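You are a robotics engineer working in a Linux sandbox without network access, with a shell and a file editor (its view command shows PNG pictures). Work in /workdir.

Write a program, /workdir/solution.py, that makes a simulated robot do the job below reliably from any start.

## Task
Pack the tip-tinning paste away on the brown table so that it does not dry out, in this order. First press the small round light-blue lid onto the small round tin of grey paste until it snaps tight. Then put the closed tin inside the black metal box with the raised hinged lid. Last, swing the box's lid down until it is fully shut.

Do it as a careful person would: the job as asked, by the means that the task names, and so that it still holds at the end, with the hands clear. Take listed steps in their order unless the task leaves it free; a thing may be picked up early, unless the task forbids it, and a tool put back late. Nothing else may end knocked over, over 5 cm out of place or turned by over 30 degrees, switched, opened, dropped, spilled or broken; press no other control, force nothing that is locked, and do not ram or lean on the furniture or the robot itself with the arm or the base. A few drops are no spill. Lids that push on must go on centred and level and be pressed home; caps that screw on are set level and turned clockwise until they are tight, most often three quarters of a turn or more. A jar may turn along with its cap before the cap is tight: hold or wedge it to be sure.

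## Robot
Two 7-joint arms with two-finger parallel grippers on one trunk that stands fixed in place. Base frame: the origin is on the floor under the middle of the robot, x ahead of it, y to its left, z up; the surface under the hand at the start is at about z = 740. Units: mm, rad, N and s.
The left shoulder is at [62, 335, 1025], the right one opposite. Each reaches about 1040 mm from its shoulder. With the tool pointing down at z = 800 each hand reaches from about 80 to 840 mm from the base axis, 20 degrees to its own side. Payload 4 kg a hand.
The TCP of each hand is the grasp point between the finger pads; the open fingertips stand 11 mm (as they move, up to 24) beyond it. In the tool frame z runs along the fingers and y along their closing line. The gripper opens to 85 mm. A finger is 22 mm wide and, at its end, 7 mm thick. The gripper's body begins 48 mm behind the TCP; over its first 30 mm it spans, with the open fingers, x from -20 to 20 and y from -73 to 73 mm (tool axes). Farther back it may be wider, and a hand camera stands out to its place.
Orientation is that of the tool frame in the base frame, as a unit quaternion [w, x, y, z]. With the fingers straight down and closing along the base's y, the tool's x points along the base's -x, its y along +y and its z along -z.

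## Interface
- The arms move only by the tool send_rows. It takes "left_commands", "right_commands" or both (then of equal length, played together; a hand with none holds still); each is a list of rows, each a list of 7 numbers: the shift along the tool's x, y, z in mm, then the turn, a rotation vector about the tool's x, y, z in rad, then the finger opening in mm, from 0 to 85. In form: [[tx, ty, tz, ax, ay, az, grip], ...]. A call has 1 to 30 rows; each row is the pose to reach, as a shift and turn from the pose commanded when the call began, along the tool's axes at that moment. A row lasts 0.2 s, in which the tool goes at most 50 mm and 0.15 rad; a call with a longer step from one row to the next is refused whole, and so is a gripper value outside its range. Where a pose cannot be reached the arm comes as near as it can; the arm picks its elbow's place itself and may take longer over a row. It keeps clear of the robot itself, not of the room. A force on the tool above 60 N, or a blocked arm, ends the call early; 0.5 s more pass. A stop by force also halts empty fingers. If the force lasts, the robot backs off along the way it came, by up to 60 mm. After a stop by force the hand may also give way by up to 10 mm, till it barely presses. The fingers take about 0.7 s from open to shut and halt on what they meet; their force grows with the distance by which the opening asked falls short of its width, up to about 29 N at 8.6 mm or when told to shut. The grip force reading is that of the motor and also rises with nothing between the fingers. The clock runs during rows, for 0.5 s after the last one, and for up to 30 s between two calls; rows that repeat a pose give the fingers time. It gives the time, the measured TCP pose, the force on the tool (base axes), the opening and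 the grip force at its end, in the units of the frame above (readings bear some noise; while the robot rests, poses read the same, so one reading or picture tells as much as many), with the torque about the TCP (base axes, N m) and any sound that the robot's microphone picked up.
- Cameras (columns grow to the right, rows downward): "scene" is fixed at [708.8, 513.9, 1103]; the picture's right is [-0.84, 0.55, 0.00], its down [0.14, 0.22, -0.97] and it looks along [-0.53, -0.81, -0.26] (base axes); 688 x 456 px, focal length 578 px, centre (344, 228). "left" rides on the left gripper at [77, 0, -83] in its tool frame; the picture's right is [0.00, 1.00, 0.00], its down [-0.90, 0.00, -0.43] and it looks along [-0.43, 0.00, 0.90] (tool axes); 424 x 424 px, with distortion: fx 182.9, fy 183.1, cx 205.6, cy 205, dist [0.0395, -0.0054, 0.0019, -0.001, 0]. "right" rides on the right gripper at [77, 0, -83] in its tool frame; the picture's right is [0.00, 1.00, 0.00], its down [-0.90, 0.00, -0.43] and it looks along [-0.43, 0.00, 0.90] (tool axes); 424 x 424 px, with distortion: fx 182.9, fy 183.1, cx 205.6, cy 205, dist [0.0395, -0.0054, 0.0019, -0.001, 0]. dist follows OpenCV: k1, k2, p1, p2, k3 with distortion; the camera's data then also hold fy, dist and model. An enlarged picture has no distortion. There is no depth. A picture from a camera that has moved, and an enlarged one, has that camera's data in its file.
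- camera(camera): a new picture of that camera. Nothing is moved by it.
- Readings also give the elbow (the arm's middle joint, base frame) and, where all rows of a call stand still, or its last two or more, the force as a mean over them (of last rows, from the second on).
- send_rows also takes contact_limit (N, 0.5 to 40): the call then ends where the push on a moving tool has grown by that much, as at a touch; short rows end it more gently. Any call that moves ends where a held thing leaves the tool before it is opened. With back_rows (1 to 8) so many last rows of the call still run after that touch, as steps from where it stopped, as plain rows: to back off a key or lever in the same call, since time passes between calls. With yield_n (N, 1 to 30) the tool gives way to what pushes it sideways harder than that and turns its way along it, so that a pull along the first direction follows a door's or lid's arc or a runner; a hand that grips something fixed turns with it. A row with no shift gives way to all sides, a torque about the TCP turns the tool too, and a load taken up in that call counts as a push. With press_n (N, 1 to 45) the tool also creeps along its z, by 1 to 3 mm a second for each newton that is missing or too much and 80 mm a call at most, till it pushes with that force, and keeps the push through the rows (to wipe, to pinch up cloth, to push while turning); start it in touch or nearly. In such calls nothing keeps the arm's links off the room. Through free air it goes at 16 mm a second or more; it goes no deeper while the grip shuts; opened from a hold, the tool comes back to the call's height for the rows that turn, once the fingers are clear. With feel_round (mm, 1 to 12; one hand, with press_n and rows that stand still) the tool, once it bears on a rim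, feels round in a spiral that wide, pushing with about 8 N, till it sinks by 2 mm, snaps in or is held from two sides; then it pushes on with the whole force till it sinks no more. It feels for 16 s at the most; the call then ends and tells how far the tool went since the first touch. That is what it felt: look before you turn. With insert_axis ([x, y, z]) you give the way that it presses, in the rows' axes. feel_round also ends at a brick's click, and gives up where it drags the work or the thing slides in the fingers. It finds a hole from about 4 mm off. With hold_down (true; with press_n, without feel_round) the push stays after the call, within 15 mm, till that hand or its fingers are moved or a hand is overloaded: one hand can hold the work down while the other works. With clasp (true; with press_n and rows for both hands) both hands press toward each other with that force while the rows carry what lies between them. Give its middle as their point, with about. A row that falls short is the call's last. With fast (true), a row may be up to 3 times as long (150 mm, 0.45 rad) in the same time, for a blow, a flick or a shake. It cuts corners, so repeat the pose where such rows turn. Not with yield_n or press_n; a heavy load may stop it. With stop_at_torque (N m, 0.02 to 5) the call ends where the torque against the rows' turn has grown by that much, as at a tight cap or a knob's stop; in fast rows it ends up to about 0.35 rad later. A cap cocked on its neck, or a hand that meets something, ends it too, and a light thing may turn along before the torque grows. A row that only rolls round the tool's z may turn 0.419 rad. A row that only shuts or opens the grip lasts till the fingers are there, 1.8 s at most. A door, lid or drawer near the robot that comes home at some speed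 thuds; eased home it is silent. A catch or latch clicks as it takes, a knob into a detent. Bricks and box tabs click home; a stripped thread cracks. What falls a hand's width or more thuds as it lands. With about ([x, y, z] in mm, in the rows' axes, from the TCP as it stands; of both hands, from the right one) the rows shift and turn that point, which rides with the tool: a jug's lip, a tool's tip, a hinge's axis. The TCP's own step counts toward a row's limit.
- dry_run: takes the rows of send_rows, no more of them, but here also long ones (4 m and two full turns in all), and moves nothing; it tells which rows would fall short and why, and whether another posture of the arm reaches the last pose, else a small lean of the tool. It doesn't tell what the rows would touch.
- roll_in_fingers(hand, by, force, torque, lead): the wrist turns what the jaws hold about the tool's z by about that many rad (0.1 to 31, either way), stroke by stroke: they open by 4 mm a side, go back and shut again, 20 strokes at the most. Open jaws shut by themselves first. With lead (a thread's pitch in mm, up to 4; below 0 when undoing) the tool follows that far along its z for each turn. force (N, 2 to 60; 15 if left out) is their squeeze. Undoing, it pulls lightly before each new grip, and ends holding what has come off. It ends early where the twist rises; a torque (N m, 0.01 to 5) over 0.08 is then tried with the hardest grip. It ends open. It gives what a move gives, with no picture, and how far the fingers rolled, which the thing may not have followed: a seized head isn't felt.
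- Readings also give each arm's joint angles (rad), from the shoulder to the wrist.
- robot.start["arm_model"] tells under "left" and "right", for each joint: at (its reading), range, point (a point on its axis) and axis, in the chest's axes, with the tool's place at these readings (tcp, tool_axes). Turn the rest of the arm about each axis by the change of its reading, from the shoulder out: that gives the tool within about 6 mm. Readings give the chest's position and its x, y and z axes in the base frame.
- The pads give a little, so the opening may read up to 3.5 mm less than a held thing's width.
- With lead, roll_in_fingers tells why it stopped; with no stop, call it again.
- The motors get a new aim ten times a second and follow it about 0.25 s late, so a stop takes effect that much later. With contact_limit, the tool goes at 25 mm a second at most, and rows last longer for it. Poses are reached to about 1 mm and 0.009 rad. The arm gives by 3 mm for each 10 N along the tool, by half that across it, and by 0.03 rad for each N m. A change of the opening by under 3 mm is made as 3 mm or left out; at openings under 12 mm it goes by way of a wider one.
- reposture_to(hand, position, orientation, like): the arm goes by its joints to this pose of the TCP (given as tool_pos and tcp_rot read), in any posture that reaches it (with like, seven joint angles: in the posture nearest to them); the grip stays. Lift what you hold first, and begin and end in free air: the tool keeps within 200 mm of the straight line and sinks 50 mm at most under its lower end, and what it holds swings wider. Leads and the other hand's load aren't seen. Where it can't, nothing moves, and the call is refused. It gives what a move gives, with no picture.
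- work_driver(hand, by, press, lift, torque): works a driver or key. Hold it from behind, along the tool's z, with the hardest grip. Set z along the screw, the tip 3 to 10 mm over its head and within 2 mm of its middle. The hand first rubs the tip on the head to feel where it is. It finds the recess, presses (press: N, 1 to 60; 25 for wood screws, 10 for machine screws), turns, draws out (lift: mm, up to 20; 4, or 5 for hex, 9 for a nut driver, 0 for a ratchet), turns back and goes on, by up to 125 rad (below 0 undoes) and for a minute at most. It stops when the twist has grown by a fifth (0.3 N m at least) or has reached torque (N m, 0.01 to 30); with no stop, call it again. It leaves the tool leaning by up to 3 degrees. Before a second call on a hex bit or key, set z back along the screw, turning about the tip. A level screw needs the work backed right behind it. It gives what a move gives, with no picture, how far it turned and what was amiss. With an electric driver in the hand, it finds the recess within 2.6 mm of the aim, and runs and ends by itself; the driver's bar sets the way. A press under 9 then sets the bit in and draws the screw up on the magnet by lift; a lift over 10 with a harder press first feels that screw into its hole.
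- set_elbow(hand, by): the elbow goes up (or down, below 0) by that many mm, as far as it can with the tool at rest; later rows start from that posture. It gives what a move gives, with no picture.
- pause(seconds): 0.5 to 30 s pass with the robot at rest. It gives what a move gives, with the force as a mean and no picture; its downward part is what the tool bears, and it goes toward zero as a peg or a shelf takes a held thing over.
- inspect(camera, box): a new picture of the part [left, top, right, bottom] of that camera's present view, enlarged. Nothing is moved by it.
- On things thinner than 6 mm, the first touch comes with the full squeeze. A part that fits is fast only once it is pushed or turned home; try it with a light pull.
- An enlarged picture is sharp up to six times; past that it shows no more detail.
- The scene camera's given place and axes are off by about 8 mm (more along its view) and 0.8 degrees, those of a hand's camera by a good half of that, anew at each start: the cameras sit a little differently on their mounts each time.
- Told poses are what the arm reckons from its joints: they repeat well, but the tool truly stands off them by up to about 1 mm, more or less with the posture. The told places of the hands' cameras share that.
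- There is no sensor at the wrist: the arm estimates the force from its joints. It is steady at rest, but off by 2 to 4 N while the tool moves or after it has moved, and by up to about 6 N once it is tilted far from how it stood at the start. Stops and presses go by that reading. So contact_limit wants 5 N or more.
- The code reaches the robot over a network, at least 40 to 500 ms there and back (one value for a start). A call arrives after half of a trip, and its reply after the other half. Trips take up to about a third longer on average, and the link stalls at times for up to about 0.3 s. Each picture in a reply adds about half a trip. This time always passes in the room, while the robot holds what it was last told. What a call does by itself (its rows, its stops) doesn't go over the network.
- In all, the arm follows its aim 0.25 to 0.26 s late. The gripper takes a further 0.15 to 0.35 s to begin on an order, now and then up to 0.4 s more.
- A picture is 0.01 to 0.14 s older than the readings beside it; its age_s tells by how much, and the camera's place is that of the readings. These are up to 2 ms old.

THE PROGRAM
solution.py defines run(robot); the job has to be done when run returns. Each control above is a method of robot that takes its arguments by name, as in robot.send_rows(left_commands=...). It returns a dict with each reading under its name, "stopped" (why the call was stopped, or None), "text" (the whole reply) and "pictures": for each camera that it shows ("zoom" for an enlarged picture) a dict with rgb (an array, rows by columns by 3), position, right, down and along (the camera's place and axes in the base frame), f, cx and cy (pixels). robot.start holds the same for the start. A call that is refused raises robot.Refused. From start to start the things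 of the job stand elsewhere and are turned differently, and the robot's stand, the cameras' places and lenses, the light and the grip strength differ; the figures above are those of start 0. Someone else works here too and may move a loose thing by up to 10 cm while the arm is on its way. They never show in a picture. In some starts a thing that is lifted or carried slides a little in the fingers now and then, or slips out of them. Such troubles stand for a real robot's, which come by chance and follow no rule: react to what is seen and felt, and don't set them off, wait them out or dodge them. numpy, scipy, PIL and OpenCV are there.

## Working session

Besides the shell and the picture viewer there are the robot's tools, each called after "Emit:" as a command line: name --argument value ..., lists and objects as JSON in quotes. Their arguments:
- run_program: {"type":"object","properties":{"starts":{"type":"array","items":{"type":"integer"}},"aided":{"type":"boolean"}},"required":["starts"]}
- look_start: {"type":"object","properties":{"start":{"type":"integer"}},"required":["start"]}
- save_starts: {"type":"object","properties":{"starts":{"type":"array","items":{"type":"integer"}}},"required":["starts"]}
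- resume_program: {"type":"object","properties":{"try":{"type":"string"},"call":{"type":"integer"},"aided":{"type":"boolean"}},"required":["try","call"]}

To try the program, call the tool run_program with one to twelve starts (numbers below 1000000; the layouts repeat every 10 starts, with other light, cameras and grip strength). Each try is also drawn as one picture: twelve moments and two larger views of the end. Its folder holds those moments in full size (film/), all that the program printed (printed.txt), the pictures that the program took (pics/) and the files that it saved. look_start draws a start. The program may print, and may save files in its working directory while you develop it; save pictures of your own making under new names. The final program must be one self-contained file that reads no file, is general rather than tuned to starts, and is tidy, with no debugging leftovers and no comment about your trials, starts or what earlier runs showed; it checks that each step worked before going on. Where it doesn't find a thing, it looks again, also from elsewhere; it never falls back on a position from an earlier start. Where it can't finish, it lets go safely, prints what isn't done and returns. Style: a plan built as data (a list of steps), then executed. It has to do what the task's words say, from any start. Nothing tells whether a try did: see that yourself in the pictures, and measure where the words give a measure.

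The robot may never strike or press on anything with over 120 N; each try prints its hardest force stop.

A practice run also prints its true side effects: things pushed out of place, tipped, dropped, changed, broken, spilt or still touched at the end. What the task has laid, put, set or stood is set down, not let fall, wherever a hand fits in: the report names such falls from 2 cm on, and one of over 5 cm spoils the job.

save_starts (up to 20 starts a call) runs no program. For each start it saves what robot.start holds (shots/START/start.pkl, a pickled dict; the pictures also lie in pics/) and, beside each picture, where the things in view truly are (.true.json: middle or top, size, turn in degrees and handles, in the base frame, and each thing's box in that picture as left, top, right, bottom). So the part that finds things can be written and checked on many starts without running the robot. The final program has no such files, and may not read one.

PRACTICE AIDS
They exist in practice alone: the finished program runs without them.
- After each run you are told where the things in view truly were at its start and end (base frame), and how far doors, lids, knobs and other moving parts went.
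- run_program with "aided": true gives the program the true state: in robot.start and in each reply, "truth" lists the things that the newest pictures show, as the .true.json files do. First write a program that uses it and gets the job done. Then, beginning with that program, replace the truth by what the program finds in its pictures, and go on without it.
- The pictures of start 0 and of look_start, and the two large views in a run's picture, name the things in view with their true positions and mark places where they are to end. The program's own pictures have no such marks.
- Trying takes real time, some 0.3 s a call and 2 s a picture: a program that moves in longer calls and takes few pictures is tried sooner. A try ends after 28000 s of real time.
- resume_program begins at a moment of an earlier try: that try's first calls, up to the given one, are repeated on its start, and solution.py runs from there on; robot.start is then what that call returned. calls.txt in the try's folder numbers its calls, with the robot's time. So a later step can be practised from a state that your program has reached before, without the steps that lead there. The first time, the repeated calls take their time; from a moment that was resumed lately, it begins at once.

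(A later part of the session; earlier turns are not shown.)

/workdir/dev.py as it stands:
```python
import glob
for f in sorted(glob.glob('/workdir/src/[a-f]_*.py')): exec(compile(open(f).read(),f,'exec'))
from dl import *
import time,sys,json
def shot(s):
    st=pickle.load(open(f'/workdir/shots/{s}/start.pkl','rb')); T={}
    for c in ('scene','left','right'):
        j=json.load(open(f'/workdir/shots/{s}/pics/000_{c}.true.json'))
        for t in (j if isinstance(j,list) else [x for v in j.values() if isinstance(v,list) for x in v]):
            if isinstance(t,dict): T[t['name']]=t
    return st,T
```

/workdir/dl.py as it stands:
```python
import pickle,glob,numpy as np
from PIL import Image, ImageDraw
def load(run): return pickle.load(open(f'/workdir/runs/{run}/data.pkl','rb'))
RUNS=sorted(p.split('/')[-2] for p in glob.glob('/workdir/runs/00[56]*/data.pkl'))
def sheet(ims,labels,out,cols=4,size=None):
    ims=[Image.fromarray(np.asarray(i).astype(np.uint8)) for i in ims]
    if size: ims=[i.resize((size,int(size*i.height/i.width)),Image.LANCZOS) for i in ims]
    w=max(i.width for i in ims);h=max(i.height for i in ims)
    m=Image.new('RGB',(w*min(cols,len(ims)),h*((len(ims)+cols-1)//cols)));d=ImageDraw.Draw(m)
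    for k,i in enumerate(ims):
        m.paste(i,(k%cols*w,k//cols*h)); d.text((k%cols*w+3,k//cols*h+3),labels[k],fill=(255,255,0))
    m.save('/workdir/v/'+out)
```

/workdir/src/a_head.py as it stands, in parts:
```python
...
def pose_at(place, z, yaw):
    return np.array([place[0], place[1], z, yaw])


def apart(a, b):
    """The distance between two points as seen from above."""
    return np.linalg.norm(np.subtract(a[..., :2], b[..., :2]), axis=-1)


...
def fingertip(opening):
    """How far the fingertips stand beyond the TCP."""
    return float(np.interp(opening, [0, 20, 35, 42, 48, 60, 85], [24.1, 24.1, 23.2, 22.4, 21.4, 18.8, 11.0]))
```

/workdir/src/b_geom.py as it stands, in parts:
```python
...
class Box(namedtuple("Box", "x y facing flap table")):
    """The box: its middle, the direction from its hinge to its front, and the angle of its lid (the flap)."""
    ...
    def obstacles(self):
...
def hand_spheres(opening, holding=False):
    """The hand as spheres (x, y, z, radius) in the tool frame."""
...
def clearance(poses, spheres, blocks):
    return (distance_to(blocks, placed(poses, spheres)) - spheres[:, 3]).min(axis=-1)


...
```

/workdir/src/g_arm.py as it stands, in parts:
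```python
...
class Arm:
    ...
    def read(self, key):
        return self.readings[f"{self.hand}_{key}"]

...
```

```bash
cd /workdir && ls runs/006_start8 && head -40 runs/006_start8/printed.txt; head -40 runs/006_start8/log.txt 2>/dev/null; grep -n "def hand_spheres" -A16 runs/006_start8/solution.py
```

```text
calls.txt
data.pkl
film
film.png
pics
printed.txt
solution.py
park     r t=3.7 p=[309.4, -380.4, 1100.6] yaw=90 F=[-0.2, 1.5, 0.0] w=85.1 g=0.0 q7=1.777 el=[2.0, -323.0, 1441.0] heard=None stop= 
yaw -100.0 clear -2.6531600503567887
over     l t=7.1 p=[530.0, 100.0, 930.0] yaw=-100 F=[0.3, -0.1, 1.6] w=50.5 g=0.0 q7=1.033 el=[315.1, 295.0, 1357.9] heard=None stop= 
cal      l t=11.0 p=[529.2, 100.2, 930.1] yaw=-8 F=[0.7, 0.5, 1.3] w=50.5 g=0.1 q7=-0.36 el=[282.9, 244.9, 1371.0] heard=None stop= 
cal      l t=13.7 p=[530.8, 100.1, 929.8] yaw=-54 F=[0.6, 1.0, 1.2] w=50.5 g=0.1 q7=0.337 el=[296.9, 269.0, 1367.1] heard=None stop= 
yaw -100.0 clear -2.6531600503567887
down     l t=17.0 p=[530.3, 99.2, 805.0] yaw=-100 F=[-0.2, 0.7, 1.5] w=50.5 g=0.1 q7=0.967 el=[360.7, 275.0, 1314.1] heard=None stop= 
         l t=19.5 p=[529.2, 101.1, 774.9] yaw=-100 F=[-0.1, 0.3, 1.7] w=50.5 g=0.1 q7=0.951 el=[372.8, 269.0, 1299.9] heard=None stop= 
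touch    l t=22.4 p=[530.4, 99.9, 761.2] yaw=-100 F=[0.1, -0.2, 1.3] w=50.5 g=0.1 q7=0.937 el=[378.0, 264.1, 1292.1] heard=None stop=stopped in row 11 (left hand): the force on the tool changed by as much as was asked; the commanded pose now lies on the row's line, as far along as t ['stopped in row 11 (left hand)']
         l t=23.4 p=[529.7, 100.6, 764.6] yaw=-100 F=[-0.3, 0.1, 1.4] w=50.5 g=0.0 q7=0.948 el=[378.1, 267.0, 1293.0] heard=None stop= 
grip     l t=25.2 p=[529.8, 100.3, 765.5] yaw=-100 F=[0.0, -0.2, 4.2] w=34.0 g=24.0 q7=0.948 el=[377.1, 267.0, 1294.0] heard=None stop= 
lift     l t=27.0 p=[530.0, 100.6, 787.6] yaw=-100 F=[0.1, 0.0, 0.7] w=34.0 g=23.9 q7=0.96 el=[369.0, 272.0, 1304.9] heard=None stop= 
route [[448.6, 269.4, 788.0, -1.7]] 0.0010039699999999652
carry    l t=29.8 p=[448.5, 269.6, 788.1] yaw=-100 F=[1.1, 0.2, 1.3] w=34.0 g=24.1 q7=1.14 el=[311.0, 375.0, 1360.0] heard=None stop= 
   MOVED tip tinner lid [530.0, 100.0, 743.0] [449.0, 269.0, 765.0] 0
         l t=31.7 p=[448.7, 269.3, 787.8] yaw=-100 F=[1.1, 0.3, 1.2] w=34.0 g=23.8 q7=1.138 el=[311.0, 375.0, 1360.0] heard=None stop= 
         l t=34.0 p=[452.3, 290.6, 787.5] yaw=-100 F=[1.1, 0.1, 1.7] w=34.0 g=23.6 q7=1.189 el=[309.0, 390.0, 1358.9] heard=None stop= 
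   MOVED tip tinner lid [449.0, 269.0, 765.0] [452.0, 291.0, 765.0] 0
         l t=35.6 p=[455.3, 308.7, 789.0] yaw=-100 F=[-1.0, 0.9, 2.3] w=34.0 g=23.6 q7=1.213 el=[305.0, 396.8, 1360.1] heard=None stop= 
   MOVED tip tinner lid [452.0, 291.0, 765.0] [456.0, 308.0, 766.0] 1
         l t=38.1 p=[442.3, 231.7, 780.9] yaw=-100 F=[-0.2, 0.2, 2.8] w=34.0 g=23.6 q7=1.038 el=[319.0, 347.1, 1356.0] heard=None stop= 
   MOVED tip tinner lid [456.0, 308.0, 766.0] [442.0, 232.0, 758.0] 0
err [  0.   0. -13.] {'name': 'tip tinner lid', 'centre': [442.0, 232.0, 758.0], 'size': [36.0, 35.0, 6.0], 'yaw': -90.0, 'tilt': 0, 'foot_top_z': [755.0, 761.0]}
nest     l t=41.7 p=[442.7, 231.2, 773.7] yaw=-100 F=[-0.3, 1.9, 2.5] w=34.0 g=23.9 q7=1.019 el=[322.9, 341.9, 1353.1] heard=None stop=stopped in row 12 (left hand): the force on the tool changed by as much as was asked; the commanded pose now lies on the row's line, as far along as t ['stopped in row 12 (left hand)']
   MOVED tip tinner lid [442.0, 232.0, 758.0] [443.0, 231.0, 751.0] 0
{'name': 'tip tinner lid', 'centre': [443.0, 231.0, 751.0], 'size': [36.0, 35.0, 6.0], 'yaw': -90.0, 'tilt': 0, 'foot_top_z': [748.0, 754.0]} {'name': 'tip tinner tin', 'centre': [443.0, 231.0, 745.0], 'size': [31.0, 31.0, 10.0], 'yaw': 106.0, 'tilt': 0, 'foot_top_z': [740.0, 750.0]}
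press8   l t=44.0 p=[443.0, 231.2, 773.5] yaw=-100 F=[-0.6, 2.5, 8.3] w=34.0 g=24.0 q7=1.018 el=[322.9, 341.9, 1353.1] heard=None stop= 
press12  l t=46.0 p=[442.9, 231.3, 773.4] yaw=-100 F=[0.2, 2.5, 12.0] w=34.0 g=23.8 q7=1.014 el=[323.3, 340.9, 1353.0] heard=None stop= 
press16  l t=48.0 p=[442.6, 231.5, 772.6] yaw=-100 F=[-1.5, 2.2, 15.6] w=34.0 g=23.3 q7=1.016 el=[323.9, 341.2, 1352.0] heard=snap stop= 
{'name': 'tip tinner lid', 'centre': [443.0, 231.0, 750.0], 'size': [36.0, 35.0, 6.0], 'yaw': -90.0, 'tilt': 0, 'foot_top_z': [747.0, 753.0]} {'name': 'tip tinner tin', 'centre': [443.0, 231.0, 745.0], 'size': [31.0, 31.0, 10.0], 'yaw': 106.0, 'tilt': 0, 'foot_top_z': [740.0, 749.0]}
open     l t=50.1 p=[442.5, 231.5, 772.6] yaw=-100 F=[0.1, 2.2, 1.3] w=50.2 g=0.0 q7=1.018 el=[324.2, 341.9, 1351.8] heard=None stop= 
         l t=52.3 p=[441.8, 232.2, 923.9] yaw=-100 F=[-0.5, 0.4, 2.1] w=50.2 g=0.1 q7=1.222 el=[220.9, 368.0, 1411.9] heard=None stop= 
park     r t=53.8 p=[309.8, -380.0, 1100.5] yaw=90 F=[0.4, 0.8, -0.3] w=85.1 g=0.0 q7=1.775 el=[1.9, -323.0, 1441.9] heard=None stop= 
yaw 5.0 clear 17.56527558852246
boxlook  l t=58.0 p=[644.8, 66.2, 949.0] yaw=5 F=[-0.1, 1.8, 0.7] w=50.2 g=0.1 q7=-0.538 el=[367.0, 208.1, 1285.8] heard=None stop= 
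yaw 5.0 clear 131.2966125561204
over     l t=61.0 p=[443.0, 231.5, 929.7] yaw=5 F=[0.0, 0.9, 1.8] w=50.2 g=0.0 q7=-0.377 el=[198.1, 312.8, 1422.1] heard=None stop= 
yaw 5.0 clear 131.2966125561204
down     l t=63.8 p=[442.5, 230.9, 804.9] yaw=5 F=[1.0, -0.2, 2.8] w=50.2 g=0.1 q7=-0.408 el=[284.9, 291.9, 1378.0] heard=None stop= 
         l t=66.0 p=[443.0, 231.3, 774.7] yaw=5 F=[0.2, -0.2, 0.9] w=50.2 g=0.1 q7=-0.424 el=[306.9, 284.1, 1363.1] heard=None stop= 
108:def hand_spheres(opening, holding=False):
109-    """The hand as spheres (x, y, z, radius) in the tool frame."""
110-    tip, gap = fingertip(opening), opening / 2
111-    spheres = [(0, 0, -65, 30), (0, 0, -110, 42), (0, 0, -150, 48), (82, 0, -103, 24), (55, 0, -115, 12)]
112-    for s in (-1, 1):
113-        spheres += [(x, s * (gap + 4), tip - 5, 5.5) for x in (-6, 6)]
114-        spheres += [(x, s * (gap + 7), tip - up, 9) for x in (-4, 4) for up in (16, 28, 38)]
115-        low, high = np.array([0, s * (gap + 12), tip - 50]), np.array([0, s * (49 + 0.11 * opening), -68])
116-        spheres += [(*(low + (high - low) * k), 18) for k in (0, 0.33, 0.67, 1)]
117-        spheres += [(0, s * 30, -80, 24), (-40, s * 8, -98, 20), (-40, s * 8, -115, 20), (62, s * 25, -151, 26)]
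118-    if holding:
119-        spheres += [(14 * np.cos(a), 14 * np.sin(a), tip - 2, 4) for a in np.arange(8) * np.pi / 4]
120-    return np.array(spheres, float)
121-
122-
123-def distance_to(blocks, points):
124-    nearest = np.full(points.shape[:-1], np.inf)
```

```bash
cd /workdir && cat > t1.py <<'E'
exec(open('dev.py').read())
exec(open('src/g_arm.py').read());exec(open('src/h_job.py').read())
for s in range(20):
    st,T=shot(s)
    g=lambda n:T[n]['centre'][:2] if n in T else None
    b=T.get('stencil tin'); 
    if not b or 'stencil tin lid' not in T: print(s,'?',list(T)); continue
    pv=T['stencil tin lid']['pivot']; f=np.arctan2(b['centre'][1]-pv[1],b['centre'][0]-pv[0])
    box=Box(*b['centre'][:2],f,np.radians(T['stencil tin lid']['now']),740)
    out=[]
    for n in ('tip tinner lid','tip tinner tin'):
        if g(n) is None: out.append(None); continue
        yaws=np.radians(np.arange(-180,180,5.))
        hs=np.append(np.arange(740+fingertip(50),892,15),892)
        o=np.array([[pose_at(g(n),z,y) for z in hs] for y in yaws])
        out.append(round(clearance(o,hand_spheres(50),box.obstacles()).min(axis=1).max(),1))
    print(s,'lid',g('tip tinner lid'),'tin',g('tip tinner tin'),'box',g('stencil tin'),round(np.degrees(f)),T['stencil tin lid']['now'],out)
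E
python3 t1.py
```

```text
0 lid [480.0, 50.0] tin [404.0, 49.0] box [481.0, -155.0] -158 100.0 [np.float64(75.4), np.float64(112.3)]
1 lid [480.0, 100.0] tin [413.0, -179.0] box [460.0, -21.0] 138 100.0 [np.float64(33.9), np.float64(36.5)]
2 lid [480.0, 100.0] tin [341.0, 73.0] box [373.0, -258.0] 47 100.0 [np.float64(259.0), np.float64(211.0)]
3 lid [480.0, 150.0] tin [413.0, 98.0] box [513.0, 25.0] 98 100.0 [np.float64(56.9), np.float64(33.8)]
4 lid [530.0, 150.0] tin [527.0, 0.0] box [512.0, -300.0] 133 100.0 [np.float64(325.4), np.float64(180.9)]
5 lid [480.0, 50.0] tin [483.0, -93.0] box [393.0, -284.0] 64 100.0 [np.float64(243.1), np.float64(123.4)]
6 lid [480.0, 50.0] tin [335.0, -66.0] box [379.0, -241.0] 145 100.0 [np.float64(195.5), np.float64(80.4)]
7 lid [530.0, 100.0] tin [437.0, -51.0] box [517.0, -276.0] 88 100.0 [np.float64(278.3), np.float64(135.8)]
8 lid [530.0, 100.0] tin [442.0, 232.0] box [637.0, 62.0] 42 100.0 [np.float64(-2.9), np.float64(143.4)]
9 lid [430.0, 50.0] tin [302.0, -200.0] box [420.0, -299.0] 150 100.0 [np.float64(228.5), np.float64(78.7)]
10 lid [480.0, 50.0] tin [404.0, 49.0] box [481.0, -155.0] -158 100.0 [np.float64(75.4), np.float64(112.3)]
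11 lid [480.0, 100.0] tin [413.0, -179.0] box [460.0, -21.0] 138 100.0 [np.float64(33.9), np.float64(36.5)]
12 lid [480.0, 100.0] tin [341.0, 73.0] box [373.0, -258.0] 47 100.0 [np.float64(259.0), np.float64(211.0)]
13 lid [480.0, 150.0] tin [413.0, 98.0] box [513.0, 25.0] 98 100.0 [np.float64(56.9), np.float64(33.8)]
14 lid None tin [527.0, 0.0] box [512.0, -300.0] 133 100.0 [None, np.float64(180.9)]
15 lid [480.0, 50.0] tin [483.0, -93.0] box [393.0, -284.0] 64 100.0 [np.float64(243.1), np.float64(123.4)]
16 lid [480.0, 50.0] tin [335.0, -66.0] box [379.0, -241.0] 145 100.0 [np.float64(195.5), np.float64(80.4)]
17 lid [530.0, 100.0] tin [437.0, -51.0] box [517.0, -276.0] 88 100.0 [np.float64(278.3), np.float64(135.8)]
18 lid [530.0, 100.0] tin [442.0, 232.0] box [637.0, 62.0] 42 100.0 [np.float64(-2.9), np.float64(143.4)]
19 lid [430.0, 50.0] tin [302.0, -200.0] box [420.0, -299.0] 150 100.0 [np.float64(228.5), np.float64(78.7)]
```

```bash
cd /workdir && cat > t1.py <<'E'
exec(open('dev.py').read())
for s in range(10):
    T=shot(s)[1]; T.update(shot(s+10)[1])
    P=[np.array(T[n]['centre']) for n in ('tip tinner lid','tip tinner tin','stencil tin')]
    o=[]
    for k,v in T.items():
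        if 'tinner' in k or 'stencil tin' in k: continue
        c=np.array(v['centre']); d=[int(apart(c,p)) for p in P]
        if min(d)<260: o.append(f"{k} {c[:2].astype(int).tolist()} sz{[int(a) for a in v.get('size',[])]} top{v.get('foot_top_z',[0,v.get('top_z')])[1]} d{d}")
    print(s,*o,sep='\n   ')
E
python3 t1.py
```

```text
0
1
   cotton swab [726, 168] sz[74, 4, 4] top745.0 d[255, 467, 326]
2
   cotton swab [726, 168] sz[74, 4, 4] top745.0 d[255, 396, 553]
3
   microfibre cloth [703, -102] sz[] top745.0 d[336, 352, 228]
   flat precision screwdriver [756, 44] sz[131, 14, 12] top752.0 d[295, 347, 243]
4
   phone mainboard [750, -314] sz[118, 50, 3] top747.0 d[513, 385, 238]
   board tray [715, -315] sz[150, 190, 14] top754.0 d[500, 366, 203]
   cotton swab [738, 279] sz[74, 4, 4] top745.0 d[244, 349, 621]
5
6
7
   phone mainboard [750, -364] sz[118, 50, 3] top747.0 d[513, 442, 249]
   board tray [715, -365] sz[150, 190, 14] top754.0 d[500, 419, 217]
8
   cotton swab [738, 229] sz[74, 4, 4] top745.0 d[244, 296, 195]
   microfibre cloth [753, -152] sz[] top745.0 d[336, 494, 243]
   flat precision screwdriver [806, -6] sz[131, 14, 12] top752.0 d[295, 434, 182]
   cross precision screwdriver [821, 40] sz[131, 14, 12] top752.0 d[297, 424, 185]
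9
   phone mainboard [650, -414] sz[118, 50, 3] top747.0 d[513, 408, 257]
   board tray [615, -415] sz[150, 190, 14] top754.0 d[500, 379, 226]
   microfibre cloth [653, -202] sz[] top745.0 d[336, 351, 252]
   cotton swab [676, 118] sz[74, 4, 4] top745.0 d[255, 490, 489]
```

```bash
cd /workdir && cut -c1-190 runs/010_start21/log.txt
```

```text
== find_lid_and_tin
locate_box -> True Box(462.7,-18.5,138.6,100.3) doubt 5.8 merits [1.15, 1.15, 1.14, 0.04, 0.01] 
identify -> (tin, S([414.37, -175.95, 754.45] r15.1 seen 0.96 tilt 0.0)) [414.0, -180.0, 748.0]
identify -> (lid, S([487.03, 99.89, 745.63] r13.5 seen 1.00 tilt 0.0)) [486.0, 98.0, 748.0]
== pick_up_lid
  l t=9.7 n=20  p=[391.6, 213.8, 1088.2] yaw=-38 Fz=1.1 w=85.3 g=0.1   
  l t=14.3 n=20  p=[330.4, 300.3, 1100.1] yaw=109 Fz=0.9 w=85.3 g=0.0   
choose [486.91, 99.94, 760.97, 1.31] room 32.556
  r t=18.5 n=18  p=[485.9, 100.4, 932.2] yaw=75 Fz=0.2 w=85.3 g=0.1   
  r t=19.6 n=1  p=[486.4, 100.7, 932.2] yaw=75 Fz=1.0 w=50.0 g=0.1   
  r t=20.4 n=1  p=[486.6, 100.7, 932.2] yaw=75 Fz=0.1 w=50.3 g=0.0   
sight -> S([485.84, 96.91, 747.96] r13.5 seen 1.00 tilt 0.0) lid
  r t=22.5 n=7  p=[486.4, 101.1, 932.2] yaw=23 Fz=-0.4 w=50.0 g=0.1   
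sight -> S([482.65, 92.94, 748.62] r13.5 seen 1.00 tilt 0.0) lid
  r t=24.7 n=7  p=[486.4, 100.5, 932.5] yaw=-28 Fz=-0.4 w=50.3 g=0.0   
sight -> S([477.35, 92.57, 749.06] r13.5 seen 1.00 tilt 0.0) lid
check_mount -> [479.92, 98.16, 746.0] [-5.36, -0.7, 2.45, 0.0, -0.0, -0.0]
sight -> S([479.93, 98.11, 746.65] r13.5 seen 1.00 tilt 0.0) lid
locate_box -> True Box(457.9,-27.1,139.2,100.3) doubt 2.0 merits [1.01, 0.99, 0.99, 0.97, 0.97] 
choose [479.93, 98.11, 760.97, 1.57] room 30.076
  r t=29.9 n=16  p=[479.8, 98.5, 932.1] yaw=90 Fz=0.6 w=50.3 g=0.0   
  r t=35.5 n=13 {'contact_limit': 10} p=[479.9, 98.5, 804.7] yaw=90 Fz=1.8 w=50.0 g=0.0   
locate_box -> True Box(457.9,-27.1,139.2,100.3) doubt 2.0 merits [0.63, 0.62, 0.62, 0.62, 0.62] 
sight -> S([479.24, 98.59, 746.99] r13.5 seen 0.88 tilt 0.0) lid
choose [479.24, 98.59, 760.97, 1.57] room 30.768
  r t=38.9 n=5 {'contact_limit': 10} p=[479.1, 98.2, 774.7] yaw=90 Fz=1.5 w=50.0 g=0.1   
  r t=41.7 n=14 {'contact_limit': 6} p=[479.7, 98.5, 760.3] yaw=90 Fz=1.0 w=50.0 g=0.0   touch
  r t=42.5 n=1  p=[478.9, 99.3, 764.3] yaw=90 Fz=-0.1 w=50.3 g=0.2   
sight -> S([478.84, 98.37, 747.22] r13.5 seen 0.92 tilt 0.0) lid
  r t=43.8 n=1  p=[478.5, 99.3, 764.9] yaw=90 Fz=0.1 w=34.3 g=25.9   
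watch_hold -> ([-0.99, -0.82, 17.73], 0.001) hang 25.6
== bring_lid_to_tin
choose [421.64, -217.19, 786.9, 1.75] room 27.739
  r t=46.9 n=10  p=[609.3, 19.5, 786.4] yaw=82 Fz=0.5 w=34.3 g=25.8   
watch_hold -> ([-1.1, -0.31, 17.8], 0.002) hang 25.6
locate_box -> True Box(457.9,-27.1,139.2,100.3) doubt 2.0 merits [0.77, 0.77, 0.76, 0.76, 0.75] 
  r t=50.6 n=9  p=[596.2, -113.7, 787.4] yaw=75 Fz=0.0 w=34.3 g=25.5   
watch_hold -> ([-1.06, -0.63, 17.85], 0.005) hang 25.6
locate_box -> True Box(455.1,-22.5,138.9,100.6) doubt 2.0 merits [0.78, 0.78, 0.76, 0.76, 0.76] 
  r t=54.3 n=9  p=[480.1, -230.0, 786.0] yaw=75 Fz=0.2 w=34.3 g=26.3   
watch_hold -> ([-1.0, -0.86, 17.46], 0.001) hang 25.6
locate_box -> True Box(455.1,-22.5,138.9,100.6) doubt 2.0 merits [0.15, 0.15, 0.15, 0.15, 0.14] 
  r t=57.8 n=8  p=[421.9, -217.5, 786.5] yaw=100 Fz=-1.2 w=34.3 g=25.3   
watch_hold -> ([-0.59, -0.94, 17.9], 0.002) hang 25.6
locate_box -> True Box(455.1,-22.5,138.9,100.6) doubt 2.0 merits [0.19, 0.18, 0.18, 0.17, 0.17] 
sight -> S([411.36, -179.64, 751.72] r15.1 seen 1.00 tilt 0.0) tin
== seat_lid
watch_hold -> ([-0.73, -0.92, 17.98], 0.003) hang 25.6
sight -> S([411.35, -179.65, 751.75] r15.1 seen 1.00 tilt 0.0) tin
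  r t=60.6 n=3  p=[411.7, -179.6, 786.2] yaw=100 Fz=0.7 w=34.3 g=25.7   
  r t=61.6 n=1 {'contact_limit': 10} p=[411.8, -180.0, 778.3] yaw=100 Fz=1.6 w=34.3 g=26.1   
  r t=64.1 n=10 {'contact_limit': 6} p=[412.7, -179.9, 773.2] yaw=100 Fz=1.6 w=34.3 g=25.9   touch
== snap_lid
  r t=65.8 n=6 {'press_n': 12} p=[412.5, -179.5, 773.0] yaw=100 Fz=12.0 w=34.3 g=25.7   
  r t=67.6 n=6 {'press_n': 17} p=[412.6, -179.3, 772.9] yaw=100 Fz=17.1 w=34.3 g=25.8   
  r t=69.4 n=6 {'press_n': 22} p=[412.8, -179.4, 772.8] yaw=100 Fz=21.5 w=34.3 g=25.4   
  r t=71.2 n=6 {'press_n': 28} p=[412.6, -179.2, 772.2] yaw=100 Fz=27.0 w=34.3 g=25.8  snap 
  r t=72.9 n=6 {'press_n': 4} p=[412.3, -179.1, 772.1] yaw=100 Fz=5.3 w=34.3 g=25.6  snap 
  r t=74.5 n=1  p=[412.1, -179.2, 772.1] yaw=100 Fz=0.1 w=45.9 g=0.2  snap 
  r t=75.7 n=3  p=[411.0, -179.6, 803.1] yaw=100 Fz=-0.6 w=45.9 g=0.1  snap 
== level_lid
sight -> S([411.49, -180.34, 753.89] r13.5 seen 0.92 tilt 0.0) lid
  r t=77.2 n=4  p=[411.3, -180.0, 931.1] yaw=100 Fz=-0.8 w=45.9 g=0.1  snap 
== find_closed_tin
locate_box -> True Box(462.3,-19.6,137.5,100.3) doubt 2.0 merits [1.0, 0.99, 0.98, 0.96, 0.96] 
identify -> (lid, S([412.12, -180.12, 753.08] r16.6 seen 1.00 tilt 0.0)) [414.0, -182.0, 747.33]
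== pick_up_tin
choose [462.27, -19.58, 767.07, 1.75] room 7.010
choose [412.19, -180.42, 760.3, 1.83] room 30.445
  r t=79.8 n=2  p=[411.8, -180.7, 930.5] yaw=105 Fz=-0.5 w=45.9 g=0.1  snap 
  r t=81.0 n=1  p=[411.8, -180.5, 930.4] yaw=105 Fz=-0.4 w=50.0 g=0.1  snap 
sight -> S([412.04, -180.22, 753.02] r16.6 seen 1.00 tilt 0.0) lid
locate_box -> True Box(463.3,-19.5,137.5,100.3) doubt 2.0 merits [1.02, 1.0, 1.0, 1.0, 0.99] 
choose [412.04, -180.22, 760.3, 1.83] room 31.486
  r t=83.1 n=1  p=[411.9, -180.5, 930.4] yaw=105 Fz=-0.4 w=50.0 g=0.0  snap 
  r t=88.8 n=13 {'contact_limit': 10} p=[411.4, -180.4, 803.2] yaw=105 Fz=1.2 w=50.0 g=0.0  snap 
locate_box -> True Box(461.2,-19.8,131.2,102.0) doubt 2.0 merits [0.57, 0.55, 0.55, 0.54, -0.62] 
sight -> S([411.76, -180.26, 753.72] r13.5 seen 0.88 tilt 0.0) lid
choose [411.76, -180.26, 760.3, 1.83] room 22.915
  r t=92.1 n=5 {'contact_limit': 10} p=[412.2, -180.2, 774.0] yaw=105 Fz=2.1 w=50.0 g=0.0  snap 
  r t=94.4 n=14 {'contact_limit': 6} p=[412.2, -180.2, 760.7] yaw=105 Fz=2.3 w=50.0 g=0.0  snap touch
  r t=95.2 n=1  p=[411.0, -180.3, 764.7] yaw=105 Fz=0.7 w=50.0 g=0.1  snap 
sight -> S([411.22, -180.09, 754.33] r13.5 seen 1.00 tilt 0.0) lid
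  r t=96.7 n=1  p=[411.1, -180.3, 764.7] yaw=105 Fz=0.9 w=35.4 g=26.2   
watch_hold -> ([-0.01, -0.79, 10.57], 0.006) hang 25.0
== set_tin_into_box
choose [461.23, -19.75, 767.47, 1.75] room 8.852
  r t=99.6 n=10  p=[389.8, -159.8, 786.0] yaw=150 Fz=0.3 w=35.4 g=25.8   
watch_hold -> ([-0.09, -0.77, 9.9], 0.007) hang 25.0
locate_box -> True Box(463.9,-23.7,137.5,100.9) doubt 2.7 merits [0.7, 0.7, 0.69, 0.68, 0.01] 
choose [463.93, -23.69, 767.47, 1.83] room 7.588
  r t=103.9 n=10  p=[431.8, -57.5, 813.0] yaw=123 Fz=0.4 w=35.4 g=25.8   
watch_hold -> ([0.06, -0.79, 10.1], 0.003) hang 25.0
locate_box -> True Box(462.2,-25.2,138.3,100.5) doubt 1.8 merits [0.95, 0.93, 0.93, 0.93, 0.93] 
  r t=106.4 n=3  p=[464.3, -23.1, 812.2] yaw=105 Fz=0.1 w=35.4 g=26.3   
watch_hold -> ([-0.25, -1.36, 10.64], 0.005) hang 25.0
locate_box -> True Box(460.9,-25.8,137.2,100.5) doubt 1.8 merits [0.86, 0.84, 0.84, 0.83, 0.83] 
  r t=109.6 n=4 {'contact_limit': 10} p=[464.3, -23.4, 779.4] yaw=105 Fz=2.2 w=35.4 g=25.5   
  r t=112.0 n=11 {'contact_limit': 6} p=[464.3, -23.3, 768.6] yaw=105 Fz=2.7 w=35.4 g=25.7   touch
  r t=113.2 n=1  p=[464.3, -23.3, 768.6] yaw=105 Fz=2.5 w=46.2 g=0.0   
  r t=114.9 n=5  p=[464.5, -23.7, 932.3] yaw=105 Fz=-1.3 w=46.2 g=0.0   
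== check_tin_in_box
locate_box -> True Box(460.1,-25.1,137.8,100.6) doubt 1.8 merits [1.13, 1.11, 1.11, 1.09, 1.09] 
sight -> S([464.04, -23.04, 757.52] r16.6 seen 1.00 tilt 0.0) lid
== swing_flap
locate_box -> True Box(459.9,-25.1,137.7,100.6) doubt 1.8 merits [1.06, 1.06, 1.06, 1.01, 0.99] 
  r t=119.4 n=1  p=[464.5, -23.6, 931.8] yaw=105 Fz=-1.2 w=0.0 g=18.8   
choose [532.63, -91.26, 887.4, 2.36] room inf
  r t=121.2 n=6  p=[533.3, -90.9, 930.7] yaw=135 Fz=0.0 w=0.0 g=19.0   
locate_box -> True Box(459.8,-23.5,138.1,100.4) doubt 1.8 merits [1.25, 1.23, 1.23, 1.23, 1.23] 
  r t=124.8 n=5 {'contact_limit': 10} p=[532.4, -91.1, 887.2] yaw=135 Fz=1.5 w=0.0 g=19.3   
locate_box -> True Box(460.4,-23.9,138.1,99.8) doubt 1.8 merits [1.12, 1.12, 1.11, 1.11, -0.86] 
  r t=130.5 n=20  p=[443.6, -11.2, 825.4] yaw=135 Fz=1.6 w=0.0 g=19.4   
  r t=131.3 n=1  p=[442.8, -9.7, 819.6] yaw=135 Fz=0.4 w=0.0 g=19.3   
== latch_flap
locate_box -> True Box(462.1,-26.0,138.7,7.5) doubt 1.8 merits [1.04, 1.03, 1.03, 1.03, 0.21] 
  r t=133.6 n=1 {'contact_limit': 10} p=[440.1, -6.4, 819.8] yaw=135 Fz=-0.4 w=0.0 g=19.4   
  r t=135.9 n=8 {'contact_limit': 6} p=[439.7, -6.5, 808.4] yaw=135 Fz=1.6 w=0.0 g=16.3  click touch
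  r t=137.7 n=6 {'press_n': 4} p=[439.8, -6.5, 808.3] yaw=135 Fz=3.7 w=0.0 g=16.4  click 
  r t=139.2 n=4  p=[439.7, -5.9, 930.4] yaw=135 Fz=-1.0 w=0.0 g=20.1  click 
```

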